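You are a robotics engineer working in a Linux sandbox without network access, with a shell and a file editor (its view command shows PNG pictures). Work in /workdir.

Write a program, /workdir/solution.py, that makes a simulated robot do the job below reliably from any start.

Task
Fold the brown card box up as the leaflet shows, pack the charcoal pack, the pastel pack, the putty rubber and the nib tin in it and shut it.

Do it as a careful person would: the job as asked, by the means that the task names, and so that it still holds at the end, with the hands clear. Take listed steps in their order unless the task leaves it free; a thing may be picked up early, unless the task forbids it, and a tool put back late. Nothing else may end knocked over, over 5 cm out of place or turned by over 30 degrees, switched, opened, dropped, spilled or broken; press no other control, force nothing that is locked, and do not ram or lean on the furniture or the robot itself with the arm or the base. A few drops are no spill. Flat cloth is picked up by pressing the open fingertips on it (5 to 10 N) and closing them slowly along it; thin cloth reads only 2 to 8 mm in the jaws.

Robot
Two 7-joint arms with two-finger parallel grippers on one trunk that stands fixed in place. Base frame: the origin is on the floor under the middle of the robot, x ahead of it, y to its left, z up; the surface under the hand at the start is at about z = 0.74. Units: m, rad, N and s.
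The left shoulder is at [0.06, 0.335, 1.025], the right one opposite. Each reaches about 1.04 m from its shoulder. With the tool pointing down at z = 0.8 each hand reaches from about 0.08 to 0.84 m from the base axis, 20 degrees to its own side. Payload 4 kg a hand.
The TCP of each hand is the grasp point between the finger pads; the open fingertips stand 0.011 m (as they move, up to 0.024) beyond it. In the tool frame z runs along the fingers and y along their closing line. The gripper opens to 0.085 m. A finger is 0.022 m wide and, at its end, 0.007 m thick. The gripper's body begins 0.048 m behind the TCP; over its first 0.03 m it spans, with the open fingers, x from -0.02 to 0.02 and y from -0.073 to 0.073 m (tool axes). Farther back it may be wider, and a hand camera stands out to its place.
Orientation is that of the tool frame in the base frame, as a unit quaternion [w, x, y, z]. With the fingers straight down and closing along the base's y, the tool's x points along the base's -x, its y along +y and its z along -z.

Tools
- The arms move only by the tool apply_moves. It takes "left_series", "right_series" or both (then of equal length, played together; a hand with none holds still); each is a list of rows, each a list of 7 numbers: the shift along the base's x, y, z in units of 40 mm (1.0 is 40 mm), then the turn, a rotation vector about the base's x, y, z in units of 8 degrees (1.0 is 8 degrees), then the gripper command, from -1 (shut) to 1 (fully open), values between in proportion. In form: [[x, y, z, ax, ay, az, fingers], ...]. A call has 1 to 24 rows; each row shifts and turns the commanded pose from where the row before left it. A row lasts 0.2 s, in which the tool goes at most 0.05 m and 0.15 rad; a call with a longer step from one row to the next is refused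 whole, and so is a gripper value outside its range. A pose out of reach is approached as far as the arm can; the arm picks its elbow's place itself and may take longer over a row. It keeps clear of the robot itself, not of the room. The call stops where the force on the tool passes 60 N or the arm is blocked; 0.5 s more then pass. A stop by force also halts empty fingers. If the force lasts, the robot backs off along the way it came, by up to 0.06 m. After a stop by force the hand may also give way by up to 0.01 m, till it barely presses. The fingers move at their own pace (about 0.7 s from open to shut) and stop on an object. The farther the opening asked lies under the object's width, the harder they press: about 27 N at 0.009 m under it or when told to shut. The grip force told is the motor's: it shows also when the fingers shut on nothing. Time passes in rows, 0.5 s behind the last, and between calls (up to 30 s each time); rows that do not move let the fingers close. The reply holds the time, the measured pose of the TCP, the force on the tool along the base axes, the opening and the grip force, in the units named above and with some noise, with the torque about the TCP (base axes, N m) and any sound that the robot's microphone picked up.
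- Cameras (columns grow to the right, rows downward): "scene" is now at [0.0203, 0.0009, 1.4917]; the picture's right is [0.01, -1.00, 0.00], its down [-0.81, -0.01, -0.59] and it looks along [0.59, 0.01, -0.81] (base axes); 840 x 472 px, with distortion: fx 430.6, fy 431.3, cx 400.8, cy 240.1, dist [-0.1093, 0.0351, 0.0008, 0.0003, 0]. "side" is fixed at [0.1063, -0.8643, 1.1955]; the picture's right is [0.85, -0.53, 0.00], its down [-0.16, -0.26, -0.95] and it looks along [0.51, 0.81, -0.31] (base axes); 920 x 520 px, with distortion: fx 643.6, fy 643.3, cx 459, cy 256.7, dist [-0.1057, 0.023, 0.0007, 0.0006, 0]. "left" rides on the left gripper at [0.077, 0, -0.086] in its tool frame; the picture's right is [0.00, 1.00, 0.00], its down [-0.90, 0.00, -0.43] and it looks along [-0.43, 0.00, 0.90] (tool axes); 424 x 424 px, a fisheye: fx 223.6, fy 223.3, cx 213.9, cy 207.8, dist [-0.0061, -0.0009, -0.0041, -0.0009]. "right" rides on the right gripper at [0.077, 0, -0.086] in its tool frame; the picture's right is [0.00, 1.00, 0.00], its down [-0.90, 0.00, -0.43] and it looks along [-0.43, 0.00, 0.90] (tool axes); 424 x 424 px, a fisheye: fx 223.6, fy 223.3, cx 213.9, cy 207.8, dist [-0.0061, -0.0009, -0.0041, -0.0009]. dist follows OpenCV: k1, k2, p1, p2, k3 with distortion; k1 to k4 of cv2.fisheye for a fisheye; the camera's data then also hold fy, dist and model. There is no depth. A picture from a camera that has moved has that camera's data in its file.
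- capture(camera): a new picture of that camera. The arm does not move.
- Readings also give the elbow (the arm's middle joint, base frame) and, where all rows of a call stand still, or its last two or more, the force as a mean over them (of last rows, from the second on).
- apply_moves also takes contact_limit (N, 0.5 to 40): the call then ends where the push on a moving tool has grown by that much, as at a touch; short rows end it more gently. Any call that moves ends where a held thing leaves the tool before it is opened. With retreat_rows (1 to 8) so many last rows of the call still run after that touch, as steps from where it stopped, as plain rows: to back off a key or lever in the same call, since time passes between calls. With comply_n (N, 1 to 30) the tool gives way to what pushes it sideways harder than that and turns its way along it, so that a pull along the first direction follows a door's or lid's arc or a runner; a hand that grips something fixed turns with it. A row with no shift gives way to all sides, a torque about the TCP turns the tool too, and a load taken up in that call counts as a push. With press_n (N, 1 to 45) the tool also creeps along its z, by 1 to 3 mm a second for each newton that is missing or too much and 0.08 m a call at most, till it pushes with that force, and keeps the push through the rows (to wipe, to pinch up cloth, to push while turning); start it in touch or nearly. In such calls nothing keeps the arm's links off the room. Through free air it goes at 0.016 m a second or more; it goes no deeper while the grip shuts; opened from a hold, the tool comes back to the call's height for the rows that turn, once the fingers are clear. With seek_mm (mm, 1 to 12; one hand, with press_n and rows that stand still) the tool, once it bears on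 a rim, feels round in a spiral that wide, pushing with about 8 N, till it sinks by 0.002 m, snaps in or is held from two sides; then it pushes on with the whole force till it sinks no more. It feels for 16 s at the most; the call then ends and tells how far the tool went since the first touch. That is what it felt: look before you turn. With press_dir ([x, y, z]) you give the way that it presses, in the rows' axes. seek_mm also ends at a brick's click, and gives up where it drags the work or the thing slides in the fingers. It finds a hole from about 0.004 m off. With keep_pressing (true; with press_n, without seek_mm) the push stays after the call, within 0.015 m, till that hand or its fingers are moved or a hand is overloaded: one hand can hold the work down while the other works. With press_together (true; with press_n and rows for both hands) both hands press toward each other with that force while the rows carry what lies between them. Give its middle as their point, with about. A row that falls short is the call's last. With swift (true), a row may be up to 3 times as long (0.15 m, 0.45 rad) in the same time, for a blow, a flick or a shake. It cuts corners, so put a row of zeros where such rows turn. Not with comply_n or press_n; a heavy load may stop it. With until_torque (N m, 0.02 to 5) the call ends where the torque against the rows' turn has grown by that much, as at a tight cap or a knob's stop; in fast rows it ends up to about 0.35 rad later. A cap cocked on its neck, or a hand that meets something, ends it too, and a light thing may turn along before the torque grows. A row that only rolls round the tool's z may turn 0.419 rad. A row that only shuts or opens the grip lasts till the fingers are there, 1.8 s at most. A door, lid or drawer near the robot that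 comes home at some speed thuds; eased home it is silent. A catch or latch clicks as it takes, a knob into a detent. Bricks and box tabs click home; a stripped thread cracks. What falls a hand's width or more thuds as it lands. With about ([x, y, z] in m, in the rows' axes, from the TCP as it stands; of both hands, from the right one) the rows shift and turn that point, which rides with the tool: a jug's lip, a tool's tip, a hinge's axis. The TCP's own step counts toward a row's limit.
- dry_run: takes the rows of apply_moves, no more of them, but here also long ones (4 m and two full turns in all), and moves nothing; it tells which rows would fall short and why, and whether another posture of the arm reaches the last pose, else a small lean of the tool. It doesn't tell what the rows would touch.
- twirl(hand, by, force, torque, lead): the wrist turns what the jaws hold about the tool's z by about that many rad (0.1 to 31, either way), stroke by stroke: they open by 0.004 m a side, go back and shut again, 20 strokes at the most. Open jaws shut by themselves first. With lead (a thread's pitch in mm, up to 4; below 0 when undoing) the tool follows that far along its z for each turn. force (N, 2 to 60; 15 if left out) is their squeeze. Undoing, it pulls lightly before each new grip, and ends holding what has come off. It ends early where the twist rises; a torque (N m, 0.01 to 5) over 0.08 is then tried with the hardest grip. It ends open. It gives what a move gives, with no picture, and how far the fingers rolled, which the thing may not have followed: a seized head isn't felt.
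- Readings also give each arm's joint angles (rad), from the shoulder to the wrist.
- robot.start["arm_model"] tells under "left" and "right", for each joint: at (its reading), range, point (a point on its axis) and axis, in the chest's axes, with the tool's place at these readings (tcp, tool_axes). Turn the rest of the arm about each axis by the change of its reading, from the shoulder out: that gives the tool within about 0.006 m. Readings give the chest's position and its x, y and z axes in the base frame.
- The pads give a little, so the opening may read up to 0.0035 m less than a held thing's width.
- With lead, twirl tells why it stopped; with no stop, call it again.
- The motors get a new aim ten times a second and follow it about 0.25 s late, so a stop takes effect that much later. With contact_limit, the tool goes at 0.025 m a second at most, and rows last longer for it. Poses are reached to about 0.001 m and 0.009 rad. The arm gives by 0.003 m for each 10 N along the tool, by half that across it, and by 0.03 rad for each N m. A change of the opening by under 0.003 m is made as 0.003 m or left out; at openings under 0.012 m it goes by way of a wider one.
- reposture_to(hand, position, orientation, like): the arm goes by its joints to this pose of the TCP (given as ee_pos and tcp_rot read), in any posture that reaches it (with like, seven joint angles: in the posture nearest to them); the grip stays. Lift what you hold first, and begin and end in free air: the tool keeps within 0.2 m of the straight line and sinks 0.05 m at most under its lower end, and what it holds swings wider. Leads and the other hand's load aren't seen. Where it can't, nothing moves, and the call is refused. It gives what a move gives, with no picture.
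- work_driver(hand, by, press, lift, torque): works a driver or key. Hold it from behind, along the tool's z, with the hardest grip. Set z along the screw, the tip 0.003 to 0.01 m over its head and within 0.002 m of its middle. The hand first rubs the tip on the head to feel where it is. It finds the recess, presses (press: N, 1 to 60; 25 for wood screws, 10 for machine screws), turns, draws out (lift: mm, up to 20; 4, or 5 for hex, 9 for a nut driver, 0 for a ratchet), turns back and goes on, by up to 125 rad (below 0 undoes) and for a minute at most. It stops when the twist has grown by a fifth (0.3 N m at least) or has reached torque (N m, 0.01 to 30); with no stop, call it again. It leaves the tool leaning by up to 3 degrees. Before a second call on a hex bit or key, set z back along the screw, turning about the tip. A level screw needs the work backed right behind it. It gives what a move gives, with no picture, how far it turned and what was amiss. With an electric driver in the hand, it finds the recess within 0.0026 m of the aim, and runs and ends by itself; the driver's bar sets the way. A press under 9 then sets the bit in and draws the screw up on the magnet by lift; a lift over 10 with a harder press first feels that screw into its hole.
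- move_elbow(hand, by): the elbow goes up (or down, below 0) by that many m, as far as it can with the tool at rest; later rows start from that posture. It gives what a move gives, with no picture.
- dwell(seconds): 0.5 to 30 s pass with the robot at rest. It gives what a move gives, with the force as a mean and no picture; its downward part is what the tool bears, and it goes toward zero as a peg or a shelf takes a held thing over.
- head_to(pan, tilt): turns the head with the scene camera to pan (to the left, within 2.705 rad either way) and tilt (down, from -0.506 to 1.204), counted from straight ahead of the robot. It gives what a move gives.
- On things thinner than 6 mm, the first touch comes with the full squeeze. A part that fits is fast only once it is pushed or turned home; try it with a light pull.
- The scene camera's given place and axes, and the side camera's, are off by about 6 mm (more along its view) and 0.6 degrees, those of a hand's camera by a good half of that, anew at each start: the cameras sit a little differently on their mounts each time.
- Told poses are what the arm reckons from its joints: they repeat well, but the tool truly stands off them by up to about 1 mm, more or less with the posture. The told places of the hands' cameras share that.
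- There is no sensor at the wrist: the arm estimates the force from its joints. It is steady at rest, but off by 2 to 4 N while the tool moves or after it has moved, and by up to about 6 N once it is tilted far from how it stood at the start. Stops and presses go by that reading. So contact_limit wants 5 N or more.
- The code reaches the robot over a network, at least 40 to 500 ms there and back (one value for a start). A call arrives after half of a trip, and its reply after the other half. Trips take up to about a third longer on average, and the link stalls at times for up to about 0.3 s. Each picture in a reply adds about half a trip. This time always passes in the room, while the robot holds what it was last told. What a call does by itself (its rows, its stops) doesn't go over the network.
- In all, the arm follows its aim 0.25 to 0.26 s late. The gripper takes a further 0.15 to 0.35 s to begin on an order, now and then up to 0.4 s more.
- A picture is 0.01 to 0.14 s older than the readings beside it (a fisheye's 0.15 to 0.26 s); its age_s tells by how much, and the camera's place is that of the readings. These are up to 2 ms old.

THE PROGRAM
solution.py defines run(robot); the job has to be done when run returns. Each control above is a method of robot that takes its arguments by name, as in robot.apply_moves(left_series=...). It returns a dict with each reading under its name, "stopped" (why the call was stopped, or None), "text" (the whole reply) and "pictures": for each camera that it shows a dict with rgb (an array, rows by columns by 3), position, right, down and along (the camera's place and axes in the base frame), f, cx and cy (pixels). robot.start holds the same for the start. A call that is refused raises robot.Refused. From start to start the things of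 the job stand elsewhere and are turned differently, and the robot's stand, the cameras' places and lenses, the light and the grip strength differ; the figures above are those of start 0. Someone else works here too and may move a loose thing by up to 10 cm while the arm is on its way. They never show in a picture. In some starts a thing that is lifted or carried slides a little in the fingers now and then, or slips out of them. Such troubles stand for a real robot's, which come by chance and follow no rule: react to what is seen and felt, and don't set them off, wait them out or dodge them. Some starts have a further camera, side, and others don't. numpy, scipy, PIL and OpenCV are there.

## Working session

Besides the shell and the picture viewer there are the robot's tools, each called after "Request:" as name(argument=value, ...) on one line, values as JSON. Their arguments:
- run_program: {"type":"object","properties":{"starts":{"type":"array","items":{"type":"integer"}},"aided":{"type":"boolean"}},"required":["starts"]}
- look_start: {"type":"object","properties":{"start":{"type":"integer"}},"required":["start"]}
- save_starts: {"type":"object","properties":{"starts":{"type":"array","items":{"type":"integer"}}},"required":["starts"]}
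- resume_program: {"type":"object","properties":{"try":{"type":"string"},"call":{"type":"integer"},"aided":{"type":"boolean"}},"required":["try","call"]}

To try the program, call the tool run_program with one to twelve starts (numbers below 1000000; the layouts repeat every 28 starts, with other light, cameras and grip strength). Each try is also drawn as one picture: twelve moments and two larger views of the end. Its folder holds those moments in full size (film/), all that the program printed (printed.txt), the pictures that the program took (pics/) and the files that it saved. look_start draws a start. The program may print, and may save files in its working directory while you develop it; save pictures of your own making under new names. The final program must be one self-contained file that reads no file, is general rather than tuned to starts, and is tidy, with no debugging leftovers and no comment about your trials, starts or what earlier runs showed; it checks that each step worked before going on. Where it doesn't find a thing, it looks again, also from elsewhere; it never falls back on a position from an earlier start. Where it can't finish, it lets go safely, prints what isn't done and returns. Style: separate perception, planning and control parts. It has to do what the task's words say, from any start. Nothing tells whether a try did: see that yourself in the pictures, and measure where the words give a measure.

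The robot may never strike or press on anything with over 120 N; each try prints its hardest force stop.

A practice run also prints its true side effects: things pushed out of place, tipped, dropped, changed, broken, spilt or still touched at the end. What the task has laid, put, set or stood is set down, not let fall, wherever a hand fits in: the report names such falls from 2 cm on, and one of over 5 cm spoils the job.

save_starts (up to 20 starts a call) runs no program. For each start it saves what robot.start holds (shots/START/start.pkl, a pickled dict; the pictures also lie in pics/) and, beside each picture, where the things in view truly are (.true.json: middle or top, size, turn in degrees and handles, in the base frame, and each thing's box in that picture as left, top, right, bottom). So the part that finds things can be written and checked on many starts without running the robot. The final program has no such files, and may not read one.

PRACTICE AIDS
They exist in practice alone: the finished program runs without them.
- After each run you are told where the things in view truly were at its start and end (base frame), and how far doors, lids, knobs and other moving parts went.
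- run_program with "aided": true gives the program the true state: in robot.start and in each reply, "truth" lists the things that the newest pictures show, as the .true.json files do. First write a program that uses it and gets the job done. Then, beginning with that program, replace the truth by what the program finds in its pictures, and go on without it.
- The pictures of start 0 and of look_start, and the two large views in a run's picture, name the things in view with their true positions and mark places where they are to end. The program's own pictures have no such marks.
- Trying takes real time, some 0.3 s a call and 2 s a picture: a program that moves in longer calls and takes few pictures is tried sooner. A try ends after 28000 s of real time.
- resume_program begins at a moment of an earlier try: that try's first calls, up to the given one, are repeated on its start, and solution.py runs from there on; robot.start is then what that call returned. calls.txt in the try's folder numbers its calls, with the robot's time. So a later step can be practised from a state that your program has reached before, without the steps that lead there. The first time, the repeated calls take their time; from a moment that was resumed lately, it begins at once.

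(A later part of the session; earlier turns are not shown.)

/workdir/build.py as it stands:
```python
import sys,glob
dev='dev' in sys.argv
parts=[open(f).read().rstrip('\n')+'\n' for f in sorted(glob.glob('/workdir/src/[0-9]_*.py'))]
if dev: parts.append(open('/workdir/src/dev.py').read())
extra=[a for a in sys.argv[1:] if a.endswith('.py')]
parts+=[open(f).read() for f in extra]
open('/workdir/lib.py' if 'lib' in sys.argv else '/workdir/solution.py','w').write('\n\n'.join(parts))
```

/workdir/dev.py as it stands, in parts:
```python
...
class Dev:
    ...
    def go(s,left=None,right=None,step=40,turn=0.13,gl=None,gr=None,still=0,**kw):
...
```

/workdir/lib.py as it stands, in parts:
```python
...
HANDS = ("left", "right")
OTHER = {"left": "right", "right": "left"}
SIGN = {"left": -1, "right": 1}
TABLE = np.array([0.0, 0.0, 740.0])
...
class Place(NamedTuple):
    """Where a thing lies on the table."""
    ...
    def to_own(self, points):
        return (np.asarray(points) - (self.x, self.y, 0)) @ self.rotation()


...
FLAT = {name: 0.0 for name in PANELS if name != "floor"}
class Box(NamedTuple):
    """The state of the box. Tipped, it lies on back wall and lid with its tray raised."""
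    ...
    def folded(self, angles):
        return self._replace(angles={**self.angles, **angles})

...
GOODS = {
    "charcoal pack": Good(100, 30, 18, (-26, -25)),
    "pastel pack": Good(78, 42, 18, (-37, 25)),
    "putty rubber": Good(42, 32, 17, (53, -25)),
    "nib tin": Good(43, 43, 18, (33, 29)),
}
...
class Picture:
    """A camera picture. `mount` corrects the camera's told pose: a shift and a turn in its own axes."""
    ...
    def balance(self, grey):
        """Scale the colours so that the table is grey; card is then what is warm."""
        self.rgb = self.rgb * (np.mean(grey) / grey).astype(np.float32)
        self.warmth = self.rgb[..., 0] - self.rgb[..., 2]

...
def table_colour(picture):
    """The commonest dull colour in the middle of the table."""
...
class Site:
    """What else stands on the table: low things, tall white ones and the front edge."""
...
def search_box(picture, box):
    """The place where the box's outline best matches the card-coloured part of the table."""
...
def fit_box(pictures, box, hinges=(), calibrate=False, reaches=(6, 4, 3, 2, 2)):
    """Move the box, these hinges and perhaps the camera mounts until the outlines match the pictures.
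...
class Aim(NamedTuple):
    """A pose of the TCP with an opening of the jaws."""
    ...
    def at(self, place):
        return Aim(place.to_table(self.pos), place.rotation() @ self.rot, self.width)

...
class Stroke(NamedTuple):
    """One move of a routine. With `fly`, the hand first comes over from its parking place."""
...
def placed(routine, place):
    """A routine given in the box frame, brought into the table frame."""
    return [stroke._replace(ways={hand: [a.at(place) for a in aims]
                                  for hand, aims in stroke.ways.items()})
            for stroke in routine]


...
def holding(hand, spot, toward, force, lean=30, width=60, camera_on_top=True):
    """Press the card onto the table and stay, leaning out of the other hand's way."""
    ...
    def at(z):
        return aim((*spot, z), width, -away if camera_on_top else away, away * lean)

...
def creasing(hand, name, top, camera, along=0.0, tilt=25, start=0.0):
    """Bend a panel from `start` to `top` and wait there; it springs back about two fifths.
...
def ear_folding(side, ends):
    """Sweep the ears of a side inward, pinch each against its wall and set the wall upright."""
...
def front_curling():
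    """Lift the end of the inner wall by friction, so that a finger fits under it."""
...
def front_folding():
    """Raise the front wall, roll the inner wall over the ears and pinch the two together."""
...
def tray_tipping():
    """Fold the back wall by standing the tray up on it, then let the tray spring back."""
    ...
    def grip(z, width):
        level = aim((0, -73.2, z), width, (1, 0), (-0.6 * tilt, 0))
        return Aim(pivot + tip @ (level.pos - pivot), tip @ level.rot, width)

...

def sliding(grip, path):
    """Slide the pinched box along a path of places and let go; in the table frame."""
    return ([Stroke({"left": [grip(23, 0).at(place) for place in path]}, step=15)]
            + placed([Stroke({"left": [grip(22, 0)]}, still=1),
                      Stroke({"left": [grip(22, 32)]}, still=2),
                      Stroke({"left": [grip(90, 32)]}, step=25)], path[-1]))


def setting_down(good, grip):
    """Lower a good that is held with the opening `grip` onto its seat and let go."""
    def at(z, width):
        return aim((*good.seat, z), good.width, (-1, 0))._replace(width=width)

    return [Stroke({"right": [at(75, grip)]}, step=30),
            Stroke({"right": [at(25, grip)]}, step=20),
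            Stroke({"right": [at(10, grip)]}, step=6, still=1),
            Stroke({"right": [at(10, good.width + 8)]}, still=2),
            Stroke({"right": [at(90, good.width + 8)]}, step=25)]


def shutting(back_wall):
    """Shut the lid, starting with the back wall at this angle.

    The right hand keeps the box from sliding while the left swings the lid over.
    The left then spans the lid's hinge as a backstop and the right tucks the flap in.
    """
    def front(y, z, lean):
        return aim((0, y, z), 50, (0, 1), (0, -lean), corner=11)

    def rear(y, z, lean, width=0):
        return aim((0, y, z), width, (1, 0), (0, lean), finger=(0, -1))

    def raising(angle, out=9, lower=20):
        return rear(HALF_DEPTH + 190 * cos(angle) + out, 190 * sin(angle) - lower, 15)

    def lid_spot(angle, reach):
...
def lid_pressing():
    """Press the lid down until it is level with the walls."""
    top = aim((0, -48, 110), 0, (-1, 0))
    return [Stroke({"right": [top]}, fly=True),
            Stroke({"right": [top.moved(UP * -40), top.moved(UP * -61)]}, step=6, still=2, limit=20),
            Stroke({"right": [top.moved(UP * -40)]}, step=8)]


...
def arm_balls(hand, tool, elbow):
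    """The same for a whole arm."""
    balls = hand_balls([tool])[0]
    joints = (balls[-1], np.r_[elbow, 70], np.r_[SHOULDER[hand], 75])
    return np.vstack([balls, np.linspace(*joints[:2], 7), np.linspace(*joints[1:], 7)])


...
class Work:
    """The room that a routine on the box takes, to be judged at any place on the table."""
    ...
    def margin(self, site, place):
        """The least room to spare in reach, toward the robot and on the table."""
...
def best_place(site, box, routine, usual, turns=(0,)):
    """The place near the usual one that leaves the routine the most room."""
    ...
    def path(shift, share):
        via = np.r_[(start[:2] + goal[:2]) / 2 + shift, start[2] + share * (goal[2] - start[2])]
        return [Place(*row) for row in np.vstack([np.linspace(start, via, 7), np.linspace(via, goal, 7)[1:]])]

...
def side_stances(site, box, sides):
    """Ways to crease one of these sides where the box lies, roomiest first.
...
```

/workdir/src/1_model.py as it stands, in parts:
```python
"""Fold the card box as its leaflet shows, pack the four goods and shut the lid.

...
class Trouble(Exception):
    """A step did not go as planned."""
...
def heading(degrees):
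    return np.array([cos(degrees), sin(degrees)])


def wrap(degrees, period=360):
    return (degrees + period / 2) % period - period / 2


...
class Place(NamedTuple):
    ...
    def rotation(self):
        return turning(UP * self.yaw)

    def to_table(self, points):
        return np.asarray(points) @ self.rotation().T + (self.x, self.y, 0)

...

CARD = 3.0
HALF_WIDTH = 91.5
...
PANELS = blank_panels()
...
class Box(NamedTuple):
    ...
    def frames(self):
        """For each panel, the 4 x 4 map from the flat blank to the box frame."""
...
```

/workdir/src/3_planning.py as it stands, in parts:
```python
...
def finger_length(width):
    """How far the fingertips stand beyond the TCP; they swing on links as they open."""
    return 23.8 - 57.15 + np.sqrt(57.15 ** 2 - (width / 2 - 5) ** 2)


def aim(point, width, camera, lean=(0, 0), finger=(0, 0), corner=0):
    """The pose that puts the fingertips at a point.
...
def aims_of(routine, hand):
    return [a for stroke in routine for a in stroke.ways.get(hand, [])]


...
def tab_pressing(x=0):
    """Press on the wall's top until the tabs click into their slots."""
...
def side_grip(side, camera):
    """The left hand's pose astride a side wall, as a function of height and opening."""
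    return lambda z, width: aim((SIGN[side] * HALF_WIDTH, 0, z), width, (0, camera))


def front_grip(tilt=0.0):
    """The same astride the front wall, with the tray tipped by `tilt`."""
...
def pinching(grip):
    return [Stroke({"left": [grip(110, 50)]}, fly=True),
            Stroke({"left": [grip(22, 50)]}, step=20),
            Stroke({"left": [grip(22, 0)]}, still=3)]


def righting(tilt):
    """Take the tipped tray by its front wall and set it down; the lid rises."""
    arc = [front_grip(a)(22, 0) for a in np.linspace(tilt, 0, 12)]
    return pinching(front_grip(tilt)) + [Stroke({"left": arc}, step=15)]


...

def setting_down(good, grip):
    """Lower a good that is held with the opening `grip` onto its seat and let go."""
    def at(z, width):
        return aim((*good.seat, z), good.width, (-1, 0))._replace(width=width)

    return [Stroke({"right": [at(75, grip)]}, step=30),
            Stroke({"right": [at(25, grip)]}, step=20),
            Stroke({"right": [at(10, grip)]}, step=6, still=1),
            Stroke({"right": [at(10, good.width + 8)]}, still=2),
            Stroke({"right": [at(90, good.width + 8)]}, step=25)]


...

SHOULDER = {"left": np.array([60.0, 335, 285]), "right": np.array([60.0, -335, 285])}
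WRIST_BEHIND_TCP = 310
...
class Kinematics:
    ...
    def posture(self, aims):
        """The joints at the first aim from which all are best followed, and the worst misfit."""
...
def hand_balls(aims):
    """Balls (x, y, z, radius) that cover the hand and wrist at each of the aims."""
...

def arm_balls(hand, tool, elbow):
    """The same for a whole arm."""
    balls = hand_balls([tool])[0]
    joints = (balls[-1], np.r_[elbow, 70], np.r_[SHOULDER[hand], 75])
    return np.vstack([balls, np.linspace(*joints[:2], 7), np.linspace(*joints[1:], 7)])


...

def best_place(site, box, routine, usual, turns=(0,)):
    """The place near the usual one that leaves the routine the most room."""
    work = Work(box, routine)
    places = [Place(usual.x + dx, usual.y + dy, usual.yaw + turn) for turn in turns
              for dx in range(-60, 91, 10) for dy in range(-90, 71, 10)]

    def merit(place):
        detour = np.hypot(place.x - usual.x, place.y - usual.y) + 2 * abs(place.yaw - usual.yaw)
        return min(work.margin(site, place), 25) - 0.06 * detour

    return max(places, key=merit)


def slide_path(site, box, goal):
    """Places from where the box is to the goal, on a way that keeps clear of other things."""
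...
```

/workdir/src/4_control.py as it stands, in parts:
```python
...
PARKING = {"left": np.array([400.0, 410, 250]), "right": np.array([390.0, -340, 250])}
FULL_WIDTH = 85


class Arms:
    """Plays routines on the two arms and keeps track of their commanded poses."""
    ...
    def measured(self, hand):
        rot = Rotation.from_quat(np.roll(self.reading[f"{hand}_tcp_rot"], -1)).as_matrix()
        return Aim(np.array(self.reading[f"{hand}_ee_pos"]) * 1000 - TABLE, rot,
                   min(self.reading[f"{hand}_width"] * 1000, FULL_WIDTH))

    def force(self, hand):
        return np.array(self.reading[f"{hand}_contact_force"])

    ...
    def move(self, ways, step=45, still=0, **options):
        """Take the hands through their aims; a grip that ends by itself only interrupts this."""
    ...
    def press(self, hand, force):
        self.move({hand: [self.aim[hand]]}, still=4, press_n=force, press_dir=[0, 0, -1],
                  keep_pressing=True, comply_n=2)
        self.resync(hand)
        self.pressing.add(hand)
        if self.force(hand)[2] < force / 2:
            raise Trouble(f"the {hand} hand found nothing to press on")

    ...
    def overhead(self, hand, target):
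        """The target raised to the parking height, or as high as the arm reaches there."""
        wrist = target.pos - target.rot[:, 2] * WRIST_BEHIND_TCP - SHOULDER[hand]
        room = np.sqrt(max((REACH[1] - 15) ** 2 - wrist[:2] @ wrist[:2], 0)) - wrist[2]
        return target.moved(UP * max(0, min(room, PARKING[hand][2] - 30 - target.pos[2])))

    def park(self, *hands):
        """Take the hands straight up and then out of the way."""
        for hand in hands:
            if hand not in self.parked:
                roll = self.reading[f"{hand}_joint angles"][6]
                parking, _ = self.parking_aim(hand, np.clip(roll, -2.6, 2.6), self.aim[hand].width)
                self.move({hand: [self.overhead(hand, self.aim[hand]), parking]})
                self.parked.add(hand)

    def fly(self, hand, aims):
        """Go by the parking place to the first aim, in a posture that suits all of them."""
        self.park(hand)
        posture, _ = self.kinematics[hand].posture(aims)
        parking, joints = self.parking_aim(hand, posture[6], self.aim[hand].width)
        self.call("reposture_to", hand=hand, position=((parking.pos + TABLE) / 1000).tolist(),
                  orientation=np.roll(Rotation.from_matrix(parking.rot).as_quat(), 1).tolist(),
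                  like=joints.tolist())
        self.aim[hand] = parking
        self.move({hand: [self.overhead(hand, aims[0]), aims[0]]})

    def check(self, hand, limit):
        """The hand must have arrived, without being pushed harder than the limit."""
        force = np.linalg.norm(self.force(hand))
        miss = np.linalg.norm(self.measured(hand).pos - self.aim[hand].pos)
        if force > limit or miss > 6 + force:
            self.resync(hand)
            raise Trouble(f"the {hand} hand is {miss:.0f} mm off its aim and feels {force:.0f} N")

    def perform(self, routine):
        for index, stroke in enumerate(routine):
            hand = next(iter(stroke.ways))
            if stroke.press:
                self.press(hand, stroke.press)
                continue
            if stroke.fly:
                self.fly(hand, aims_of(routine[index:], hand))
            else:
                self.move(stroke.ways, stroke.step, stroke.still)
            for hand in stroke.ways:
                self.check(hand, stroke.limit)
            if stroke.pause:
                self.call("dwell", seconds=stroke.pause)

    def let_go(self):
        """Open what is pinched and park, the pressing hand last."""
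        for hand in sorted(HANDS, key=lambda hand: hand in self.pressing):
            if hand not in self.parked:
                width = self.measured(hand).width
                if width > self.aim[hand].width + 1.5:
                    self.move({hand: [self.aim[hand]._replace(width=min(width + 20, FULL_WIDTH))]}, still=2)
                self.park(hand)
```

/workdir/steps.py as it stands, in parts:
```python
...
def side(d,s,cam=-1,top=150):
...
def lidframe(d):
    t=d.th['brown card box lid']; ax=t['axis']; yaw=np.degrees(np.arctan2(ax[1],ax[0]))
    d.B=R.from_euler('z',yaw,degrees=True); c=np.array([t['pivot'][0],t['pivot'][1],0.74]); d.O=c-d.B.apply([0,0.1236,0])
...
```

View /workdir/pics/m.png

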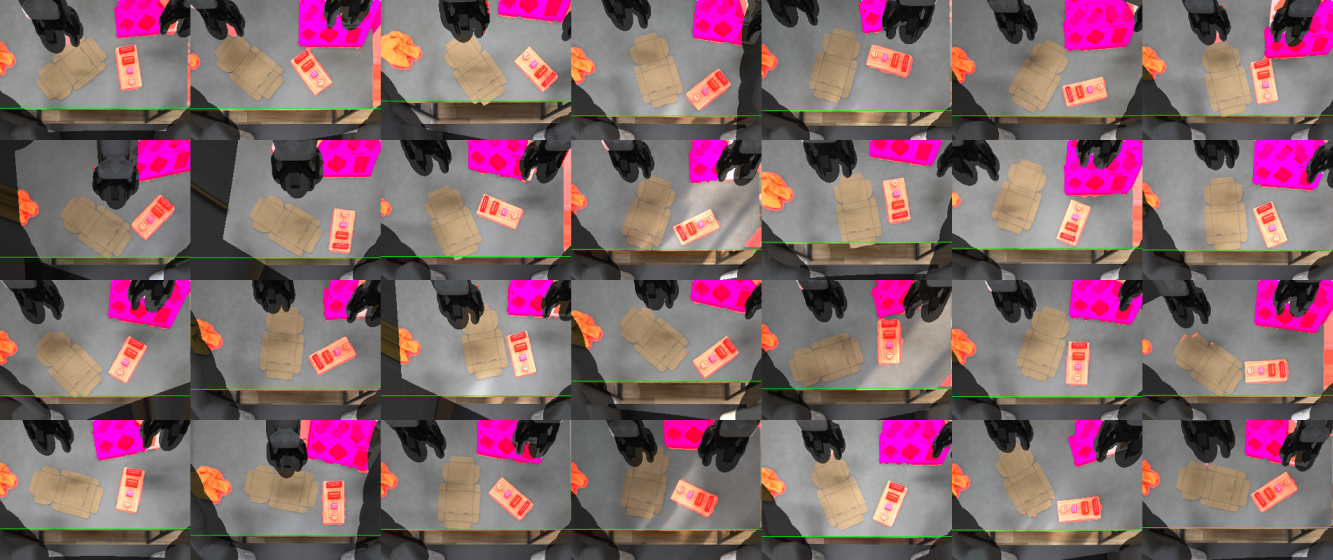

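```bash
cd /workdir; python3 - <<'E'
p='/workdir/src/3_planning.py'; s=open(p).read()
old=s[s.index('def sliding('):s.index('def setting_down')]
s=s.replace(old,'''def sliding(grip, path):
    """Slide the pinched box along a path of places that begins where it is, and let go."""
    own = [Place(*path[0].to_own((x, y, 0))[:2], yaw - path[0].yaw) for x, y, yaw in path]
    return ([Stroke({"left": [grip(23, 0).at(place) for place in own]}, step=15)]
            + placed([Stroke({"left": [grip(22, 0)]}, still=1),
                      Stroke({"left": [grip(22, 32)]}, still=2),
                      Stroke({"left": [grip(90, 32)]}, step=25)], own[-1]))


def side_work(side):
    """Crease a side and fold its ears, with the box's lid pointing away from the robot."""
    def hold(force):
        return holding(OTHER[side], (-35 * SIGN[side], 0), 90 + 90 * SIGN[side], force)

    return hold(32), hold(15)


def front_hold():
    return holding("left", (0, 35), 90, 36, lean=20, width=50, camera_on_top=False)


def back_hold():
    return holding("left", (0, 106), 90, 25, width=30, camera_on_top=False)


def lid_creasing(name, top, start=0.0):
    """Crease the flap or a wing of the lid while that lies on the table."""
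    if name == "lid flap":
        return holding("right", (10, 160), -45, 36, width=50) + creasing("left", name, top, 1, 10, 8, start)
    if name == "left lid wing":
        return holding("right", (30, 195), 0, 36) + creasing("left", name, top, 1, start=start)
    return holding("left", (-10, 195), 180, 36, lean=25) + creasing("right", name, top, -1, start=start)


''')
open(p,'w').write(s)
E
python3 build.py lib; cat > /tmp/sites.py <<'E'
import sys; sys.path.insert(0,'/workdir')
from lib import *
import pickle
def load(i):
    s=pickle.load(open(f'/workdir/shots/{i}/start.pkl','rb'))
    balls=np.vstack([arm_balls(h,Aim(np.array(s[h+'_ee_pos'])*1000-TABLE,Rotation.from_quat(np.roll(s[h+'_tcp_rot'],-1)).as_matrix(),85),np.array(s[h+'_elbow'])*1000-TABLE) for h in HANDS])
    balls[:,3]+=8
    p=Picture('scene',s['pictures']['scene'],balls,np.zeros(6)); p.balance(table_colour(p))
    b=search_box(p,Box(Place(500,200,0),FLAT)); b,q=fit_box([p],b); b,q=fit_box([p],b,calibrate=True)
    return s,b,Site(p,b)
E
cat > /tmp/t2.py <<'E'
from sites import *
import time
np.set_printoptions(suppress=True,precision=0)
for i in range(28):
    s,b,site=load(i); t=time.time()
    st=side_stances(site,b,HANDS); side,hand,hold,opt=st[0]
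    w=creasing(hand,f'{side} side',150,**opt)
    m0=Work(b,hold+w).margin(site,b.place); t0=time.time()-t
    b1=b.folded({'left side':85,'right side':85})
    r1=sum([side_work(sd)[0]+creasing(sd,f'{sd} side',150,-SIGN[sd])+ear_folding(sd,(1,-1)) for sd in HANDS],[])
    A1=best_place(site,b.folded({f'{side} side':85}),r1,Place(455,205,-90),(0,-10,10,20)); m1=Work(b.folded({f'{side} side':85}),r1).margin(site,A1)
    b2=b1.folded({f'{a} {e} ear':93 for a in HANDS for e in('front','back')})
    r2=front_hold()+front_curling()+front_folding()
    A2=best_place(site,b2,r2,Place(420,250,-20),(0,20,-20,-40,-55,-70)); m2=Work(b2,r2).margin(site,A2)
    b3=b2.folded({'front wall':90,'wall top':80,'inner wall':100})
    r3=back_hold()+tray_tipping()+lid_creasing('lid flap',112)+lid_creasing('left lid wing',156)+lid_creasing('right lid wing',156)
    B=best_place(site,b3,r3,Place(400,210,-90),(0,-10,10,20)); m3=Work(b3,r3).margin(site,B)
    b4=b3.folded({'back wall':48,'lid flap':64,'left lid wing':93,'right lid wing':93})
    r4=shutting(48)+lid_pressing()+sum([setting_down(g,30) for g in GOODS.values()],[])
    C=best_place(site,b4,r4,Place(410,180,0),(0,-10,10)); m4=Work(b4,r4).margin(site,C)
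    print(i,site.front,np.array(b.place),side[0],hand[0],list(opt.values()),round(m0),'|',*[f'{np.array(p)} {m:.0f}' for p,m in((A1,m1),(A2,m2),(B,m3),(C,m4))],round(t0,1),round(time.time()-t,1))
E
cd /tmp; python3 t2.py
```

```text
0 274.0 [572. 190.  38.] l r [-1, 0] 15 | [ 415  195 -100] 27 [390 240   0] 28 [380 190 -90] 25 [410 180   0] 31 0.3 1.7
1 270.0 [504. 276. -40.] l l [-1, 0] 14 | [445 215 -90] 27 [370 250   0] 28 [360 240 -90] 21 [410 180   0] 31 0.3 1.7
2 322.0 [481.  53. -56.] l l [-1, 0] 64 | [455 205 -90] 60 [420 220   0] 26 [400 220 -90] 11 [420 180   0] 25 0.3 1.7
3 222.0 [466. 133. -73.] l l [-1, 0] 27 | [455 205 -90] 60 [410 240   0] 18 [380 210 -90] 29 [410 180   0] 31 0.3 1.7
4 258.0 [ 497.  235. -106.] l l [-1, 0] 52 | [455 205 -90] 31 [410 230   0] 27 [380 220 -90] 29 [410 180   0] 31 0.3 1.7
5 222.0 [ 433.  161. -119.] l l [-1, 0] 13 | [455 205 -90] 54 [400 250 -20] 9 [380 210 -90] 29 [410 180   0] 27 0.3 1.7
6 226.0 [404. 143. -77.] l l [-1, 0] 16 | [ 395  255 -100] 23 [400 250 -20] 12 [360 190 -80] 28 [410 180   0] 31 0.3 1.7
7 214.0 [383.  21. -34.] r r [-1, 0] 12 | [455 205 -90] 60 [360 200   0] 26 [380 210 -90] 29 [410 180   0] 31 0.3 1.7
8 210.0 [398.  23. -30.] r r [-1, 0] 46 | [455 205 -90] 60 [410 230   0] 27 [380 210 -90] 29 [410 180   0] 31 0.3 1.7
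9 218.0 [384. 210. -66.] r r [-1, -35] 34 | [445 255 -90] 28 [370 250   0] 29 [340 220 -80] 22 [410 180   0] 28 0.3 1.7
10 266.0 [ 448.  210. -109.] l l [-1, 0] 43 | [465 215 -90] 29 [410 250 -40] 8 [380 210 -90] 29 [380 210 -10] 25 0.3 1.7
11 314.0 [460.  65. -80.] l l [-1, 0] 55 | [455 205 -90] 60 [420 220   0] 30 [390 210 -90] 19 [410 180   0] 24 0.3 1.7
12 274.0 [ 557.  281. -110.] l l [-1, 0] 93 | [455 205 -90] 30 [410 250 -40] 8 [380 210 -90] 29 [390 200   0] 25 0.3 1.7
13 262.0 [439. 157. -85.] l l [-1, 0] 49 | [455 205 -90] 54 [360 250   0] 26 [380 210 -90] 29 [410 180   0] 31 0.3 1.7
14 222.0 [392. 215. -45.] r r [-1, 0] 44 | [455 205 -90] 47 [400 250 -20] 12 [380 210 -90] 29 [410 180   0] 27 0.3 1.7
15 266.0 [511. 103. -96.] l l [-1, 0] 44 | [455 205 -90] 60 [410 230   0] 27 [380 210 -90] 29 [410 180   0] 31 0.3 1.7
16 222.0 [520.  20. -80.] l l [-1, 0] 16 | [455 205 -90] 60 [390 180   0] 26 [380 210 -90] 29 [410 180   0] 31 0.3 1.7
17 322.0 [563. 116. -41.] l l [-1, 0] 60 | [455 205 -90] 60 [460 190 -20] 25 [400 220 -90] 11 [420 180   0] 25 0.3 1.6
18 270.0 [476. 224.  18.] l r [-1, 0] 93 | [455 205 -90] 60 [390 240   0] 28 [380 210 -90] 29 [410 180   0] 31 0.3 1.7
19 218.0 [ 508.  118. -108.] l l [-1, 0] 16 | [455 205 -90] 60 [360 270   0] 15 [380 210 -90] 29 [410 180   0] 31 0.3 1.6
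20 226.0 [398. 223. -35.] r r [-1, 0] 12 | [485 225 -90] 25 [410 250 -40] 8 [380 210 -90] 29 [360 220   0] 23 0.3 1.6
21 270.0 [499. 212. -16.] l l [-1, 35] -2 | [455 205 -90] 41 [370 250   0] 22 [380 210 -90] 29 [410 180   0] 31 0.3 1.6
22 226.0 [526.  44. -11.] l l [-1, 0] 26 | [455 205 -90] 60 [360 190   0] 30 [380 210 -90] 29 [410 180   0] 31 0.2 1.6
23 266.0 [445. 190. -94.] l l [-1, 0] 42 | [455 205 -90] 39 [390 240   0] 28 [380 210 -90] 29 [410 180   0] 31 0.2 1.6
24 266.0 [ 522.  227. -101.] l l [-1, 0] 24 | [415 225 -90] 27 [360 250   0] 22 [380 210 -90] 27 [400 190   0] 25 0.2 1.6
25 218.0 [452. 176. -67.] l l [-1, 0] 17 | [435 205 -90] 29 [390 260 -20] 9 [380 210 -90] 29 [410 180   0] 31 0.3 1.7
26 262.0 [537. 200. -62.] l l [-1, 0] 14 | [465 225 -90] 27 [410 250 -40] 8 [380 210 -90] 29 [370 210   0] 26 0.2 1.6
27 278.0 [540. 179. -13.] l l [-1, 0] 16 | [455 205 -90] 34 [440 210 -20] 18 [380 210 -90] 29 [410 180   0] 31 0.3 1.7
```

```bash
cd /workdir; python3 - <<'E'
p='/workdir/src/4_control.py'; s=open(p).read()
old=s[s.index('    def perform('):s.index('    def let_go')]
s=s.replace(old,'''    def play(self, stroke, later=()):
        """Play a stroke given in the table frame; a flight picks a posture that suits the later ones."""
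        hand = next(iter(stroke.ways))
        if stroke.press:
            return self.press(hand, stroke.press)
        if stroke.fly:
            self.fly(hand, aims_of([stroke, *later], hand))
        else:
            self.move(stroke.ways, stroke.step, stroke.still)
        for hand in stroke.ways:
            self.check(hand, stroke.limit)
        if stroke.pause:
            self.call("dwell", seconds=stroke.pause)

    def balls(self, camera):
        """Balls that cover what this camera may see of the robot."""
        balls = [finger_balls(self.measured(hand)) if hand == camera else
                 arm_balls(hand, self.measured(hand), np.array(self.reading[f"{hand}_elbow"]) * 1000 - TABLE)
                 for hand in HANDS]
        return np.vstack(balls) + (0, 0, 0, 5)

''')
s=s.replace("self.move({hand: [self.overhead(hand, aims[0]), aims[0]]})","self.move({hand: [self.overhead(hand, aims[0]), aims[0]]}, still=1)")
s+='''

class Eyes:
    """Takes the pictures and keeps the cameras' corrections."""

    def __init__(self, arms):
        self.arms = arms
        self.mounts = {camera: np.zeros(6) for camera in ("scene", *HANDS)}
        self.greys = {}

    def picture(self, camera):
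        shot = self.arms.call("capture", camera=camera)["pictures"][camera]
        picture = Picture(camera, shot, self.arms.balls(camera), self.mounts[camera])
        if camera not in self.greys:
            self.greys[camera] = table_colour(picture)
        picture.balance(self.greys[camera])
        return picture

    def view(self, hand, spot, camera=180):
        """A picture from a hand camera above the spot."""
        self.arms.park(OTHER[hand])
        self.arms.fly(hand, [viewing(hand, spot, camera)])
        return self.picture(hand)

    def overview(self):
        self.arms.park(*HANDS)
        return self.picture("scene")

    def survey(self):
        """Find the flat blank, and calibrate all cameras on it."""
        self.arms.park(*HANDS)
        self.arms.call("head_to", pan=0.15, tilt=0.95)
        for _ in range(3):
            first = self.overview()
            box = search_box(first, Box(Place(500, 200, 0), FLAT))
            middle = box.place.to_table((0, 50, 0))
            pictures = [first] + [self.view(hand, middle, camera) for hand in HANDS
                                  for camera in (180, 90 * SIGN[hand], 0)]
            pictures.append(self.overview())
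            box, match = fit_box(pictures, box, calibrate=True, reaches=(14, 10, 6, 4, 3, 2, 2))
            if match > 0.6:
                self.mounts = {picture.camera: picture.mount for picture in pictures}
                return box, Site(pictures[-1], box)
        raise Trouble("the flat box was not found")

    def look(self, box, hinges):
        """Find the box anew with the hands out of the way, and measure these hinges."""
        scene = self.overview()
        faces = box.faces()
        spot = box.place.to_table(np.mean([faces[PANELS[name].parent].mean(0) for name in hinges or ["back wall"]], 0))
        pictures = [scene, self.view("left", spot)]
        box, match = fit_box(pictures, box, hinges)
        return box, Site(scene, box)

    def glance(self, hand, box):
        """Where the box is now, seen from a hand that hovers over it."""
        return fit_box([self.picture("scene"), self.picture(hand)], box)[0]

    def find(self, name, box):
        raise Trouble("no")
'''
open(p,'w').write(s)

p='/workdir/src/3_planning.py'; s=open(p).read()
s=s.replace('''def arm_balls(''','''def finger_balls(tool):
    return hand_balls([tool])[0, :6]


def arm_balls(''')
s=s.replace('''def best_place(''','''def viewing(hand, spot, camera):
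    """The pose that brings the hand's camera over a spot, as far as reach and the leaflet allow."""
    tip = np.minimum(spot[:2] - 77 * heading(camera), (520, 400)) - SHOULDER[hand][:2]
    tip *= min(1, 620 / np.linalg.norm(tip))
    return aim((*(SHOULDER[hand][:2] + tip), 200), FULL_WIDTH, heading(camera))


def best_place(''')
s=s.replace('''def setting_down(''','''def picking(good, place, foot):
    """Close the fingers on a good that lies at this place with its foot at this height."""
    def at(z, width):
        return aim((0, 0, z), good.width, (-1, 0))._replace(width=width).at(place)

    return [Stroke({"right": [at(110, good.width + 20)]}, fly=True),
            Stroke({"right": [at(foot + 35, good.width + 20)]}, step=30),
            Stroke({"right": [at(foot + 7, good.width + 20)]}, step=10),
            Stroke({"right": [at(foot + 7, good.width - 6)]}, still=4),
            Stroke({"right": [at(75, good.width - 6)]}, step=25)]


def setting_down(''')
s=s.replace('''SHOULDER = {''','''FULL_WIDTH = 85
SHOULDER = {''')
s=s.replace('''def side_work(side):
    """Crease a side and fold its ears, with the box's lid pointing away from the robot."""
    def hold(force):
        return holding(OTHER[side], (-35 * SIGN[side], 0), 90 + 90 * SIGN[side], force)

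    return hold(32), hold(15)
''','''def side_hold(side, force):
    """Hold the floor while the hand on that side works, with the lid pointing away from the robot."""
    return holding(OTHER[side], (-35 * SIGN[side], 0), 90 + 90 * SIGN[side], force)
''')
open(p,'w').write(s)
p='/workdir/src/4_control.py'; s=open(p).read()
s=s.replace("FULL_WIDTH = 85\n","")
open(p,'w').write(s)
E
cat > src/5_job.py <<'E'
# ---------------------------------------------------------------------------
# The job
# ---------------------------------------------------------------------------

ATTEMPTS = 4


class Job:
    """The leaflet's steps in their order; each is checked, and repeated until it holds."""

    def __init__(self, robot):
        self.arms = Arms(robot)
        self.eyes = Eyes(self.arms)
        self.box = self.site = None

    def look(self, *hinges):
        self.box, self.site = self.eyes.look(self.box, hinges)

    def angle(self, hinge):
        return self.box.angles[hinge]

    def work(self, routine):
        """Play a routine on the box; each hand checks the box's place before it goes down."""
        for index in range(len(routine)):
            stroke, *later = placed(routine[index:], self.box.place)
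            self.arms.play(stroke, later)
            if stroke.fly:
                planned, self.box = self.box, self.eyes.glance(next(iter(stroke.ways)), self.box)
                if apart(planned.place, self.box.place) > 15:
                    raise Trouble("the box has moved")

    def achieve(self, goal, done, action, *hinges):
        for _ in range(ATTEMPTS):
            if done():
                return
            try:
                action()
            except Trouble as trouble:
                print(f"Trying to {goal}: {trouble}.")
            self.arms.let_go()
            self.look(*hinges)
        if not done():
            raise Trouble(f"could not {goal}")

    def slide(self, grip, goal, first=None):
        routine = (first or pinching(grip)) + sliding(grip, slide_path(self.site, self.box, goal))
        self.work(routine)
        self.box = self.box._replace(place=goal)

    def make_room(self, grips, routine, usual, turns):
        """Slide the box to where the routine has room."""
        goal = best_place(self.site, self.box, routine, usual, turns)

        def slide():
            path = slide_path(self.site, self.box, goal)
            self.slide(min(grips, key=lambda grip: self.arms.kinematics["left"].posture(
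                [grip(22, 0).at(place) for place in path])[1]), goal)

        self.achieve("slide the box", lambda: apart(self.box.place, goal) < 12, slide)

    def raise_side(self, side, hand, hold, options):
        name = f"{side} side"

        def crease():
            self.work(hold + creasing(hand, name, 150, start=self.angle(name), **options))
            self.box = self.box.folded({name: 85})

        self.achieve(f"raise the {name}", lambda: self.angle(name) > 75, crease, name)

    def raise_sides(self):
        first, *stance = side_stances(self.site, self.box, HANDS)[0]
        self.raise_side(first, *stance)
        routine = [stroke for side in HANDS for stroke in
                   side_hold(side, 32) + creasing(side, f"{side} side", 150, -SIGN[side]) + ear_folding(side, (1, -1))]
        self.make_room([side_grip(first, camera) for camera in (-1, 1)], routine,
                       Place(455, 205, -90), (0, -10, 10, 20))
        second = OTHER[first]
        self.raise_side(second, second, side_hold(second, 32), dict(camera=-SIGN[second]))

    def fold_ears(self):
        for side in HANDS:
            ears = {1: f"{side} back ear", -1: f"{side} front ear"}

            def open_ends():
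                return [end for end, name in ears.items() if self.angle(name) < 84]

            def fold():
                self.work(side_hold(side, 15) + ear_folding(side, open_ends()))
                self.box = self.box.folded(dict.fromkeys(ears.values(), 93))

            self.achieve(f"fold the {side} ears in", lambda: not open_ends(), fold, f"{side} side", *ears.values())

    def lock_front(self):
        routine = front_hold() + front_curling() + front_folding() + tab_pressing()
        self.make_room([side_grip(side, camera) for side in HANDS for camera in (-1, 1)], routine,
                       Place(420, 250, -20), (0, 20, -20, -40, -55, -70))

        def fold():
            self.work(routine)
            self.box = self.box.folded({"front wall": 90, "wall top": 79, "inner wall": 101})

        self.arms.heard = ""
        self.achieve("lock the front wall", lambda: self.arms.heard.count("click") >= 2, fold, "front wall")

    def fold_back_wall(self):
        tipping = back_hold() + tray_tipping()
        creases = [stroke for name, top in LID_CREASES.items() for stroke in lid_creasing(name, top)]
        self.make_room([front_grip()], tipping + creases, Place(400, 210, -90), (0, -10, 10, 20))

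        def tip():
            self.work(tipping)
            self.box = self.box.folded({"back wall": 48})._replace(tipped=True)

        self.achieve("fold the back wall", lambda: self.angle("back wall") > 25, tip, "back wall")

    def fold_lid_flaps(self):
        for name, least in (("lid flap", 55), ("left lid wing", 87), ("right lid wing", 87)):
            def crease():
                self.work(lid_creasing(name, LID_CREASES[name], self.angle(name)))
                self.box = self.box.folded({name: 0.59 * LID_CREASES[name]})

            self.achieve(f"fold the {name} in", lambda: self.angle(name) > least, crease, name)

    def right_tray(self):
        upright = self.box._replace(tipped=False)
        routine = shutting(self.angle("back wall")) + lid_pressing()
        goal = best_place(self.site, upright, routine, Place(410, 180, 0), (0, -10, 10))

        def set_upright():
            path = slide_path(self.site, upright._replace(place=self.box.place), goal)
            self.work(righting(self.angle("back wall")) + sliding(front_grip(), path))
            self.box = upright._replace(place=goal)

        self.achieve("set the tray upright", lambda: not self.box.tipped, set_upright, "back wall")

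    def pack(self):
        for name, good in GOODS.items():
            place, foot = self.eyes.find(name, self.box)
            routine = picking(good, place, foot) + placed(setting_down(good, good.width - 6), self.box.place)
            for index, stroke in enumerate(routine):
                self.arms.play(stroke, routine[index + 1:])
                if index in (0, 6):
                    self.eyes.picture("right")
            self.arms.let_go()
        self.look("back wall")

    def shut(self):
        def close():
            self.work(shutting(self.angle("back wall")))
            self.box = self.box.folded({"back wall": 90, "lid": 84, "lid flap": 92})
            self.arms.park(*HANDS)
            self.work(lid_pressing())
            self.box = self.box.folded({"lid": 90})

        self.achieve("shut the lid", lambda: self.angle("lid") > 86, close, "back wall", "lid")

    def steps(self):
        return [self.raise_sides, self.fold_ears, self.lock_front, self.fold_back_wall,
                self.fold_lid_flaps, self.right_tray, self.pack, self.shut]

    def do(self):
        self.box, self.site = self.eyes.survey()
        for step in self.steps():
            step()


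def run(robot):
    job = Job(robot)
    try:
        job.do()
    except Trouble as trouble:
        print(f"Not done: {trouble}.")
    job.arms.let_go()
E
python3 - <<'E'
p='/workdir/src/1_model.py'; s=open(p).read()
s=s.replace('''CARD = 3.0''','''def apart(first, second):
    """How far two places of the box differ, at its rim."""
    return np.hypot(first.x - second.x, first.y - second.y) + 2 * abs(wrap(first.yaw - second.yaw))


CARD = 3.0''')
open(p,'w').write(s)
p='/workdir/src/3_planning.py'; s=open(p).read()
s=s.replace('''def lid_creasing(''','''LID_CREASES = {"lid flap": 112, "left lid wing": 156, "right lid wing": 156}


def lid_creasing(''')
open(p,'w').write(s)
E
cat > src/dev.py <<'E'
# ---- practice overlay -------------------------------------------------------
import pickle, time
np.set_printoptions(suppress=True, precision=1, linewidth=200)
DEV = dict(truth=True, first=None, last=None, verbose=True)
TH, FRESH, LOG, SHOWN = {}, set(), [], {}
PRE = "brown card box "


def log(*a):
    LOG.append(" ".join(str(x) for x in a))


def short(n):
    return "LID" if n == "lid" else "".join(w[0] for w in n.split()).upper()


def true_box(prior=None):
    angles = dict(prior.angles if prior else FLAT)
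    for n in angles:
        if PRE + n in TH:
            angles[n] = TH[PRE + n]["now"]
    b = TH["brown card box"]
    tipped = b["centre"][2] > 0.750 and angles["back wall"] > 5
    names = ["lid", "lid flap", "back wall"] + ([] if tipped else ["left side", "right side", "front wall"])
    box = Box(Place(0, 0, 0), angles, tipped)
    fr = box.frames()
    own = [fr[PANELS[n].parent] @ np.r_[PANELS[n].hinge, 1.4, 1] for n in names if PRE + n in FRESH]
    tab = [TH[PRE + n]["pivot"] for n in names if PRE + n in FRESH]
    own.append(fr["floor"] @ np.r_[0, 0, 1.4, 1]); tab.append(b["centre"])
    own, tab = np.array(own)[:, :2], np.array(tab)[:, :2] * 1000
    if len(own) < 3:
        return box._replace(place=prior.place if prior else Place(*tab[-1], b["yaw"]))
    p, q = (own - own.mean(0)) @ (1, 1j), (tab - tab.mean(0)) @ (1, 1j)
    turn = np.sum(q * p.conj()); turn /= abs(turn)
    o = tab.mean(0) @ (1, 1j) - turn * (own.mean(0) @ (1, 1j))
    return box._replace(place=Place(o.real, o.imag, np.degrees(np.angle(turn))))


def changes():
    out = []
    for n in FLAT:
        if PRE + n in FRESH and abs(TH[PRE + n]["now"] - SHOWN.get(n, 0)) > 1.5:
            SHOWN[n] = TH[PRE + n]["now"]
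            out.append(f"{short(n)}={SHOWN[n]:.0f}")
    return " ".join(out)


_call, _play = Arms.call, Arms.play
COUNT = [0]


def call(self, control, **a):
    r = _call(self, control, **a)
    COUNT[0] += 1
    if r.get("truth"):
        TH.update({t["name"]: t for t in r["truth"]})
        FRESH.clear(); FRESH.update(t["name"] for t in r["truth"])
    if r.get("stopped") or r.get("heard"):
        log("   !", COUNT[0], r.get("stopped") or "", r.get("heard") or "")
    return r


def play(self, stroke, later=()):
    try:
        _play(self, stroke, later)
    finally:
        pl = JOB[0].box.place
        log("  ", COUNT[0], "fly" if stroke.fly else "press" if stroke.press else "", *[
            f"{h[0]} {pl.to_own(m.pos + m.rot[:, 2] * finger_length(m.width))} w{m.width:.0f} F{self.force(h) @ pl.rotation()}"
            for h in stroke.ways for m in [self.measured(h)]], changes(),
            np.array(self.reading[next(iter(stroke.ways)) + "_joint angles"]) if stroke.fly else "")


Arms.call, Arms.play = call, play
_Eyes, JOB = Eyes, []


class Eyes(_Eyes):
    taken = []
    records = []

    def picture(self, camera):
        p = super().picture(camera)
        self.taken.append(dict(camera=camera, call=COUNT[0], balls=p.robot_balls, mount=p.mount, grey=self.greys[camera],
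                               shot={**p.shot, "rgb": cv2.imencode(".png", p.shot["rgb"])[1]},
                               truth=true_box(JOB[0].box)[:] if TH else None, things={n: TH[n] for n in (*GOODS, "goods board") if n in TH}))
        if TH:
            self.taken[-1]["truth"] = (tuple(self.taken[-1]["truth"][0]), *self.taken[-1]["truth"][1:])
        return p

    def note(self, kind, prior, got, **more):
        self.records.append(dict(kind=kind, pictures=list(self.taken), prior=prior and (tuple(prior.place), prior.angles, prior.tipped), **more))
        shots = [t["truth"] for t in self.taken if t["camera"] == "scene"]
        self.taken.clear()
        if got is None:
            return None
        if not TH:
            log(kind, COUNT[0], np.array(got.place), {short(n): round(got.angles[n]) for n in more.get("hinges", ())})
            return got
        t = Box(Place(*shots[-1][0]), *shots[-1][1:])
        log(kind, COUNT[0], np.array(t.place), "tipped" * t.tipped, "err", np.array(got.place) - t.place,
            {short(n): (round(t.angles[n]), round(got.angles[n])) for n in more.get("hinges", ())}, changes())
        return t if DEV["truth"] else got

    def survey(self):
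        box, site = super().survey()
        log("mounts", *self.mounts.values())
        return self.note("survey", None, box), site

    def look(self, box, hinges):
        got, site = super().look(box, hinges)
        got = self.note("look", box, got, hinges=hinges)
        if DEV["truth"]:
            site = Site(self.scene, got)
        return got, site

    def overview(self):
        self.scene = super().overview()
        return self.scene

    def glance(self, hand, box):
        return self.note("glance", box, super().glance(hand, box))

    def find(self, name, box):
        self.note("carry", box, None)
        self.overview()
        t = TH[name]
        place = Place(t["centre"][0] * 1000, t["centre"][1] * 1000, wrap(t["yaw"], 180))
        self.view("right", np.array(place))
        self.note("find", box, None, name=name)
        return place, t["foot_top_z"][0] * 1000 - 740


_achieve = Job.achieve


def achieve(self, goal, *a):
    log("==", goal, COUNT[0])
    return _achieve(self, goal, *a)


Job.achieve = achieve


def run(robot):
    TH.update({t["name"]: t for t in robot.start.get("truth") or []}); FRESH.update(TH)
    job = Job(robot); JOB.append(job)
    t0 = time.time()
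    try:
        if DEV["first"]:
            state = pickle.loads(bytes.fromhex(DEV["state"]))
            job.eyes.mounts, job.eyes.greys = state["mounts"], state["greys"]
            job.box = Box(Place(*state["box"][0]), *state["box"][1:])
            for h in HANDS:
                job.arms.aim[h] = job.arms.aim[h]._replace(width=state["widths"][h])
            job.look()
        else:
            job.box, job.site = job.eyes.survey()
        names = [s.__name__ for s in job.steps()]
        for step in job.steps()[names.index(DEV["first"] or names[0]):names.index(DEV["last"] or names[-1]) + 1]:
            log("#", step.__name__, COUNT[0])
            pickle.dump(dict(call=COUNT[0], mounts=job.eyes.mounts, greys=job.eyes.greys, box=(tuple(job.box.place), *job.box[1:]),
                             widths={h: job.arms.aim[h].width for h in HANDS}), open(f"state_{step.__name__}.pkl", "wb"))
            step()
        print("DONE", COUNT[0], round(time.time() - t0))
    except Trouble as trouble:
        print(f"Not done: {trouble}.")
    finally:
        try:
            job.arms.let_go()
        finally:
            open("log.txt", "w").write("\n".join(LOG) + "\n")
            pickle.dump(Eyes.records, open("records.pkl", "wb"))
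E
python3 build.py dev; python3 -c "import solution"
```

```text
(no output)
```

Request:
run_program(starts=[15], aided=true)

```text
start 15: the program ran to its end; ended at 959 s after 426 calls; force stops 0; side effects: none; picture: runs/031_start15/film.png
truly, at the start (base frame, m): brown card box middle [0.51, 0.106, 0.741], turned -96.0 degrees; charcoal pack middle [0.438, -0.133, 0.757], turned 32.0 degrees; brown card box inside top [0.512, 0.106, 0.743], turned -96.0 degrees; pastel pack middle [0.471, -0.195, 0.757], turned 29.0 degrees; putty rubber middle [0.503, -0.256, 0.756], turned 27.0 degrees; nib tin middle [0.536, -0.318, 0.757], turned 28.0 degrees; brown card box back wall middle [0.61, 0.096, 0.741], turned to -0.0 degrees (shut 90.0, open 0.0); goods board middle [0.488, -0.228, 0.744], turned 28.0 degrees; brown card box right side middle [0.498, -0.008, 0.741], turned to 0.0 degrees (shut 90.0, open 0.0); brown card box left side middle [0.522, 0.221, 0.741], turned to 0.0 degrees (shut 90.0, open 0.0); brown card box front wall middle [0.41, 0.117, 0.741], turned to -0.0 degrees (shut 90.0, open 0.0); brown card box right back ear middle [0.597, -0.018, 0.741], turned to 0.0 degrees (shut 90.0, open 0.0); brown card box left back ear middle [0.621, 0.21, 0.741], turned to 0.0 degrees (shut 90.0, open 0.0); brown card box wall top middle [0.384, 0.119, 0.741], turned to -0.0 degrees (shut 90.0, open 0.0); brown card box right front ear middle [0.396, 0.003, 0.741], turned to -0.0 degrees (shut 90.0, open 0.0); brown card box lid middle [0.704, 0.086, 0.741], turned to 0.0 degrees (shut 90.0, open 0.0)
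truly, at the end (base frame, m): brown card box middle [0.422, 0.238, 0.742], turned -1.0 degrees; charcoal pack middle [0.438, -0.133, 0.757], turned 32.0 degrees; brown card box inside top [0.422, 0.24, 0.743], turned -1.0 degrees; pastel pack middle [0.471, -0.195, 0.757], turned 29.0 degrees; putty rubber middle [0.503, -0.256, 0.756], turned 27.0 degrees; nib tin middle [0.536, -0.318, 0.757], turned 28.0 degrees; brown card box left back ear middle [0.356, 0.321, 0.766], turned to 71.3 degrees (shut 90.0, open 0.0); brown card box lid middle [0.426, 0.433, 0.742], turned to -0.0 degrees (shut 90.0, open 0.0); brown card box back wall middle [0.424, 0.338, 0.742], turned to 0.0 degrees (shut 90.0, open 0.0); brown card box right back ear middle [0.491, 0.308, 0.767], turned to 94.3 degrees (shut 90.0, open 0.0); brown card box left lid wing middle [0.321, 0.438, 0.742], turned to 0.2 degrees (shut 90.0, open 0.0); brown card box lid flap middle [0.428, 0.524, 0.742], turned to 0.0 degrees (shut 90.0, open 0.0); goods board middle [0.488, -0.228, 0.744], turned 28.0 degrees; brown card box right lid wing middle [0.531, 0.434, 0.742], turned to 1.1 degrees (shut 90.0, open 0.0); brown card box left side middle [0.329, 0.24, 0.765], turned to 86.4 degrees (shut 90.0, open 0.0); brown card box right side middle [0.516, 0.236, 0.765], turned to 85.4 degrees (shut 90.0, open 0.0)
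truly, parts that move: brown card box back wall turns from 90 (shut) to 0 (open) degrees: -0 at the start, -6.5 to 0.2 on the way, 0 at the end; brown card box right side turns from 90 (shut) to 0 (open) degrees: 0 at the start, 0 to 144.2 on the way, 85.4 at the end; brown card box left side turns from 90 (shut) to 0 (open) degrees: 0 at the start, 0 to 145.9 on the way, 86.4 at the end; brown card box front wall turns from 90 (shut) to 0 (open) degrees: -0 at the start, -0.1 to 90.8 on the way, 13.8 at the end; brown card box right back ear turns from 90 (shut) to 0 (open) degrees: 0 at the start, -22.7 to 159.6 on the way, 94.3 at the end; brown card box left back ear turns from 90 (shut) to 0 (open) degrees: 0 at the start, -27.4 to 158.7 on the way, 71.3 at the end; brown card box wall top turns from 90 (shut) to 0 (open) degrees: -0 at the start, -0 to 26.1 on the way, 10.8 at the end; brown card box right front ear turns from 90 (shut) to 0 (open) degrees: -0 at the start, -22.7 to 159.4 on the way, 91 at the end
Trying to fold the left ears in: the left hand is 11 mm off its aim and feels 18 N.
Trying to fold the left ears in: the left hand is 10 mm off its aim and feels 15 N.
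Trying to fold the left ears in: the left hand is 9 mm off its aim and feels 17 N.
Trying to fold the right ears in: the right hand is 12 mm off its aim and feels 15 N.
Trying to fold the right ears in: the right hand is 12 mm off its aim and feels 17 N.
Trying to lock the front wall: the right hand is 7 mm off its aim and feels 16 N.
Trying to lock the front wall: the right hand is 24 mm off its aim and feels 26 N.
Not done: could not lock the front wall.
```

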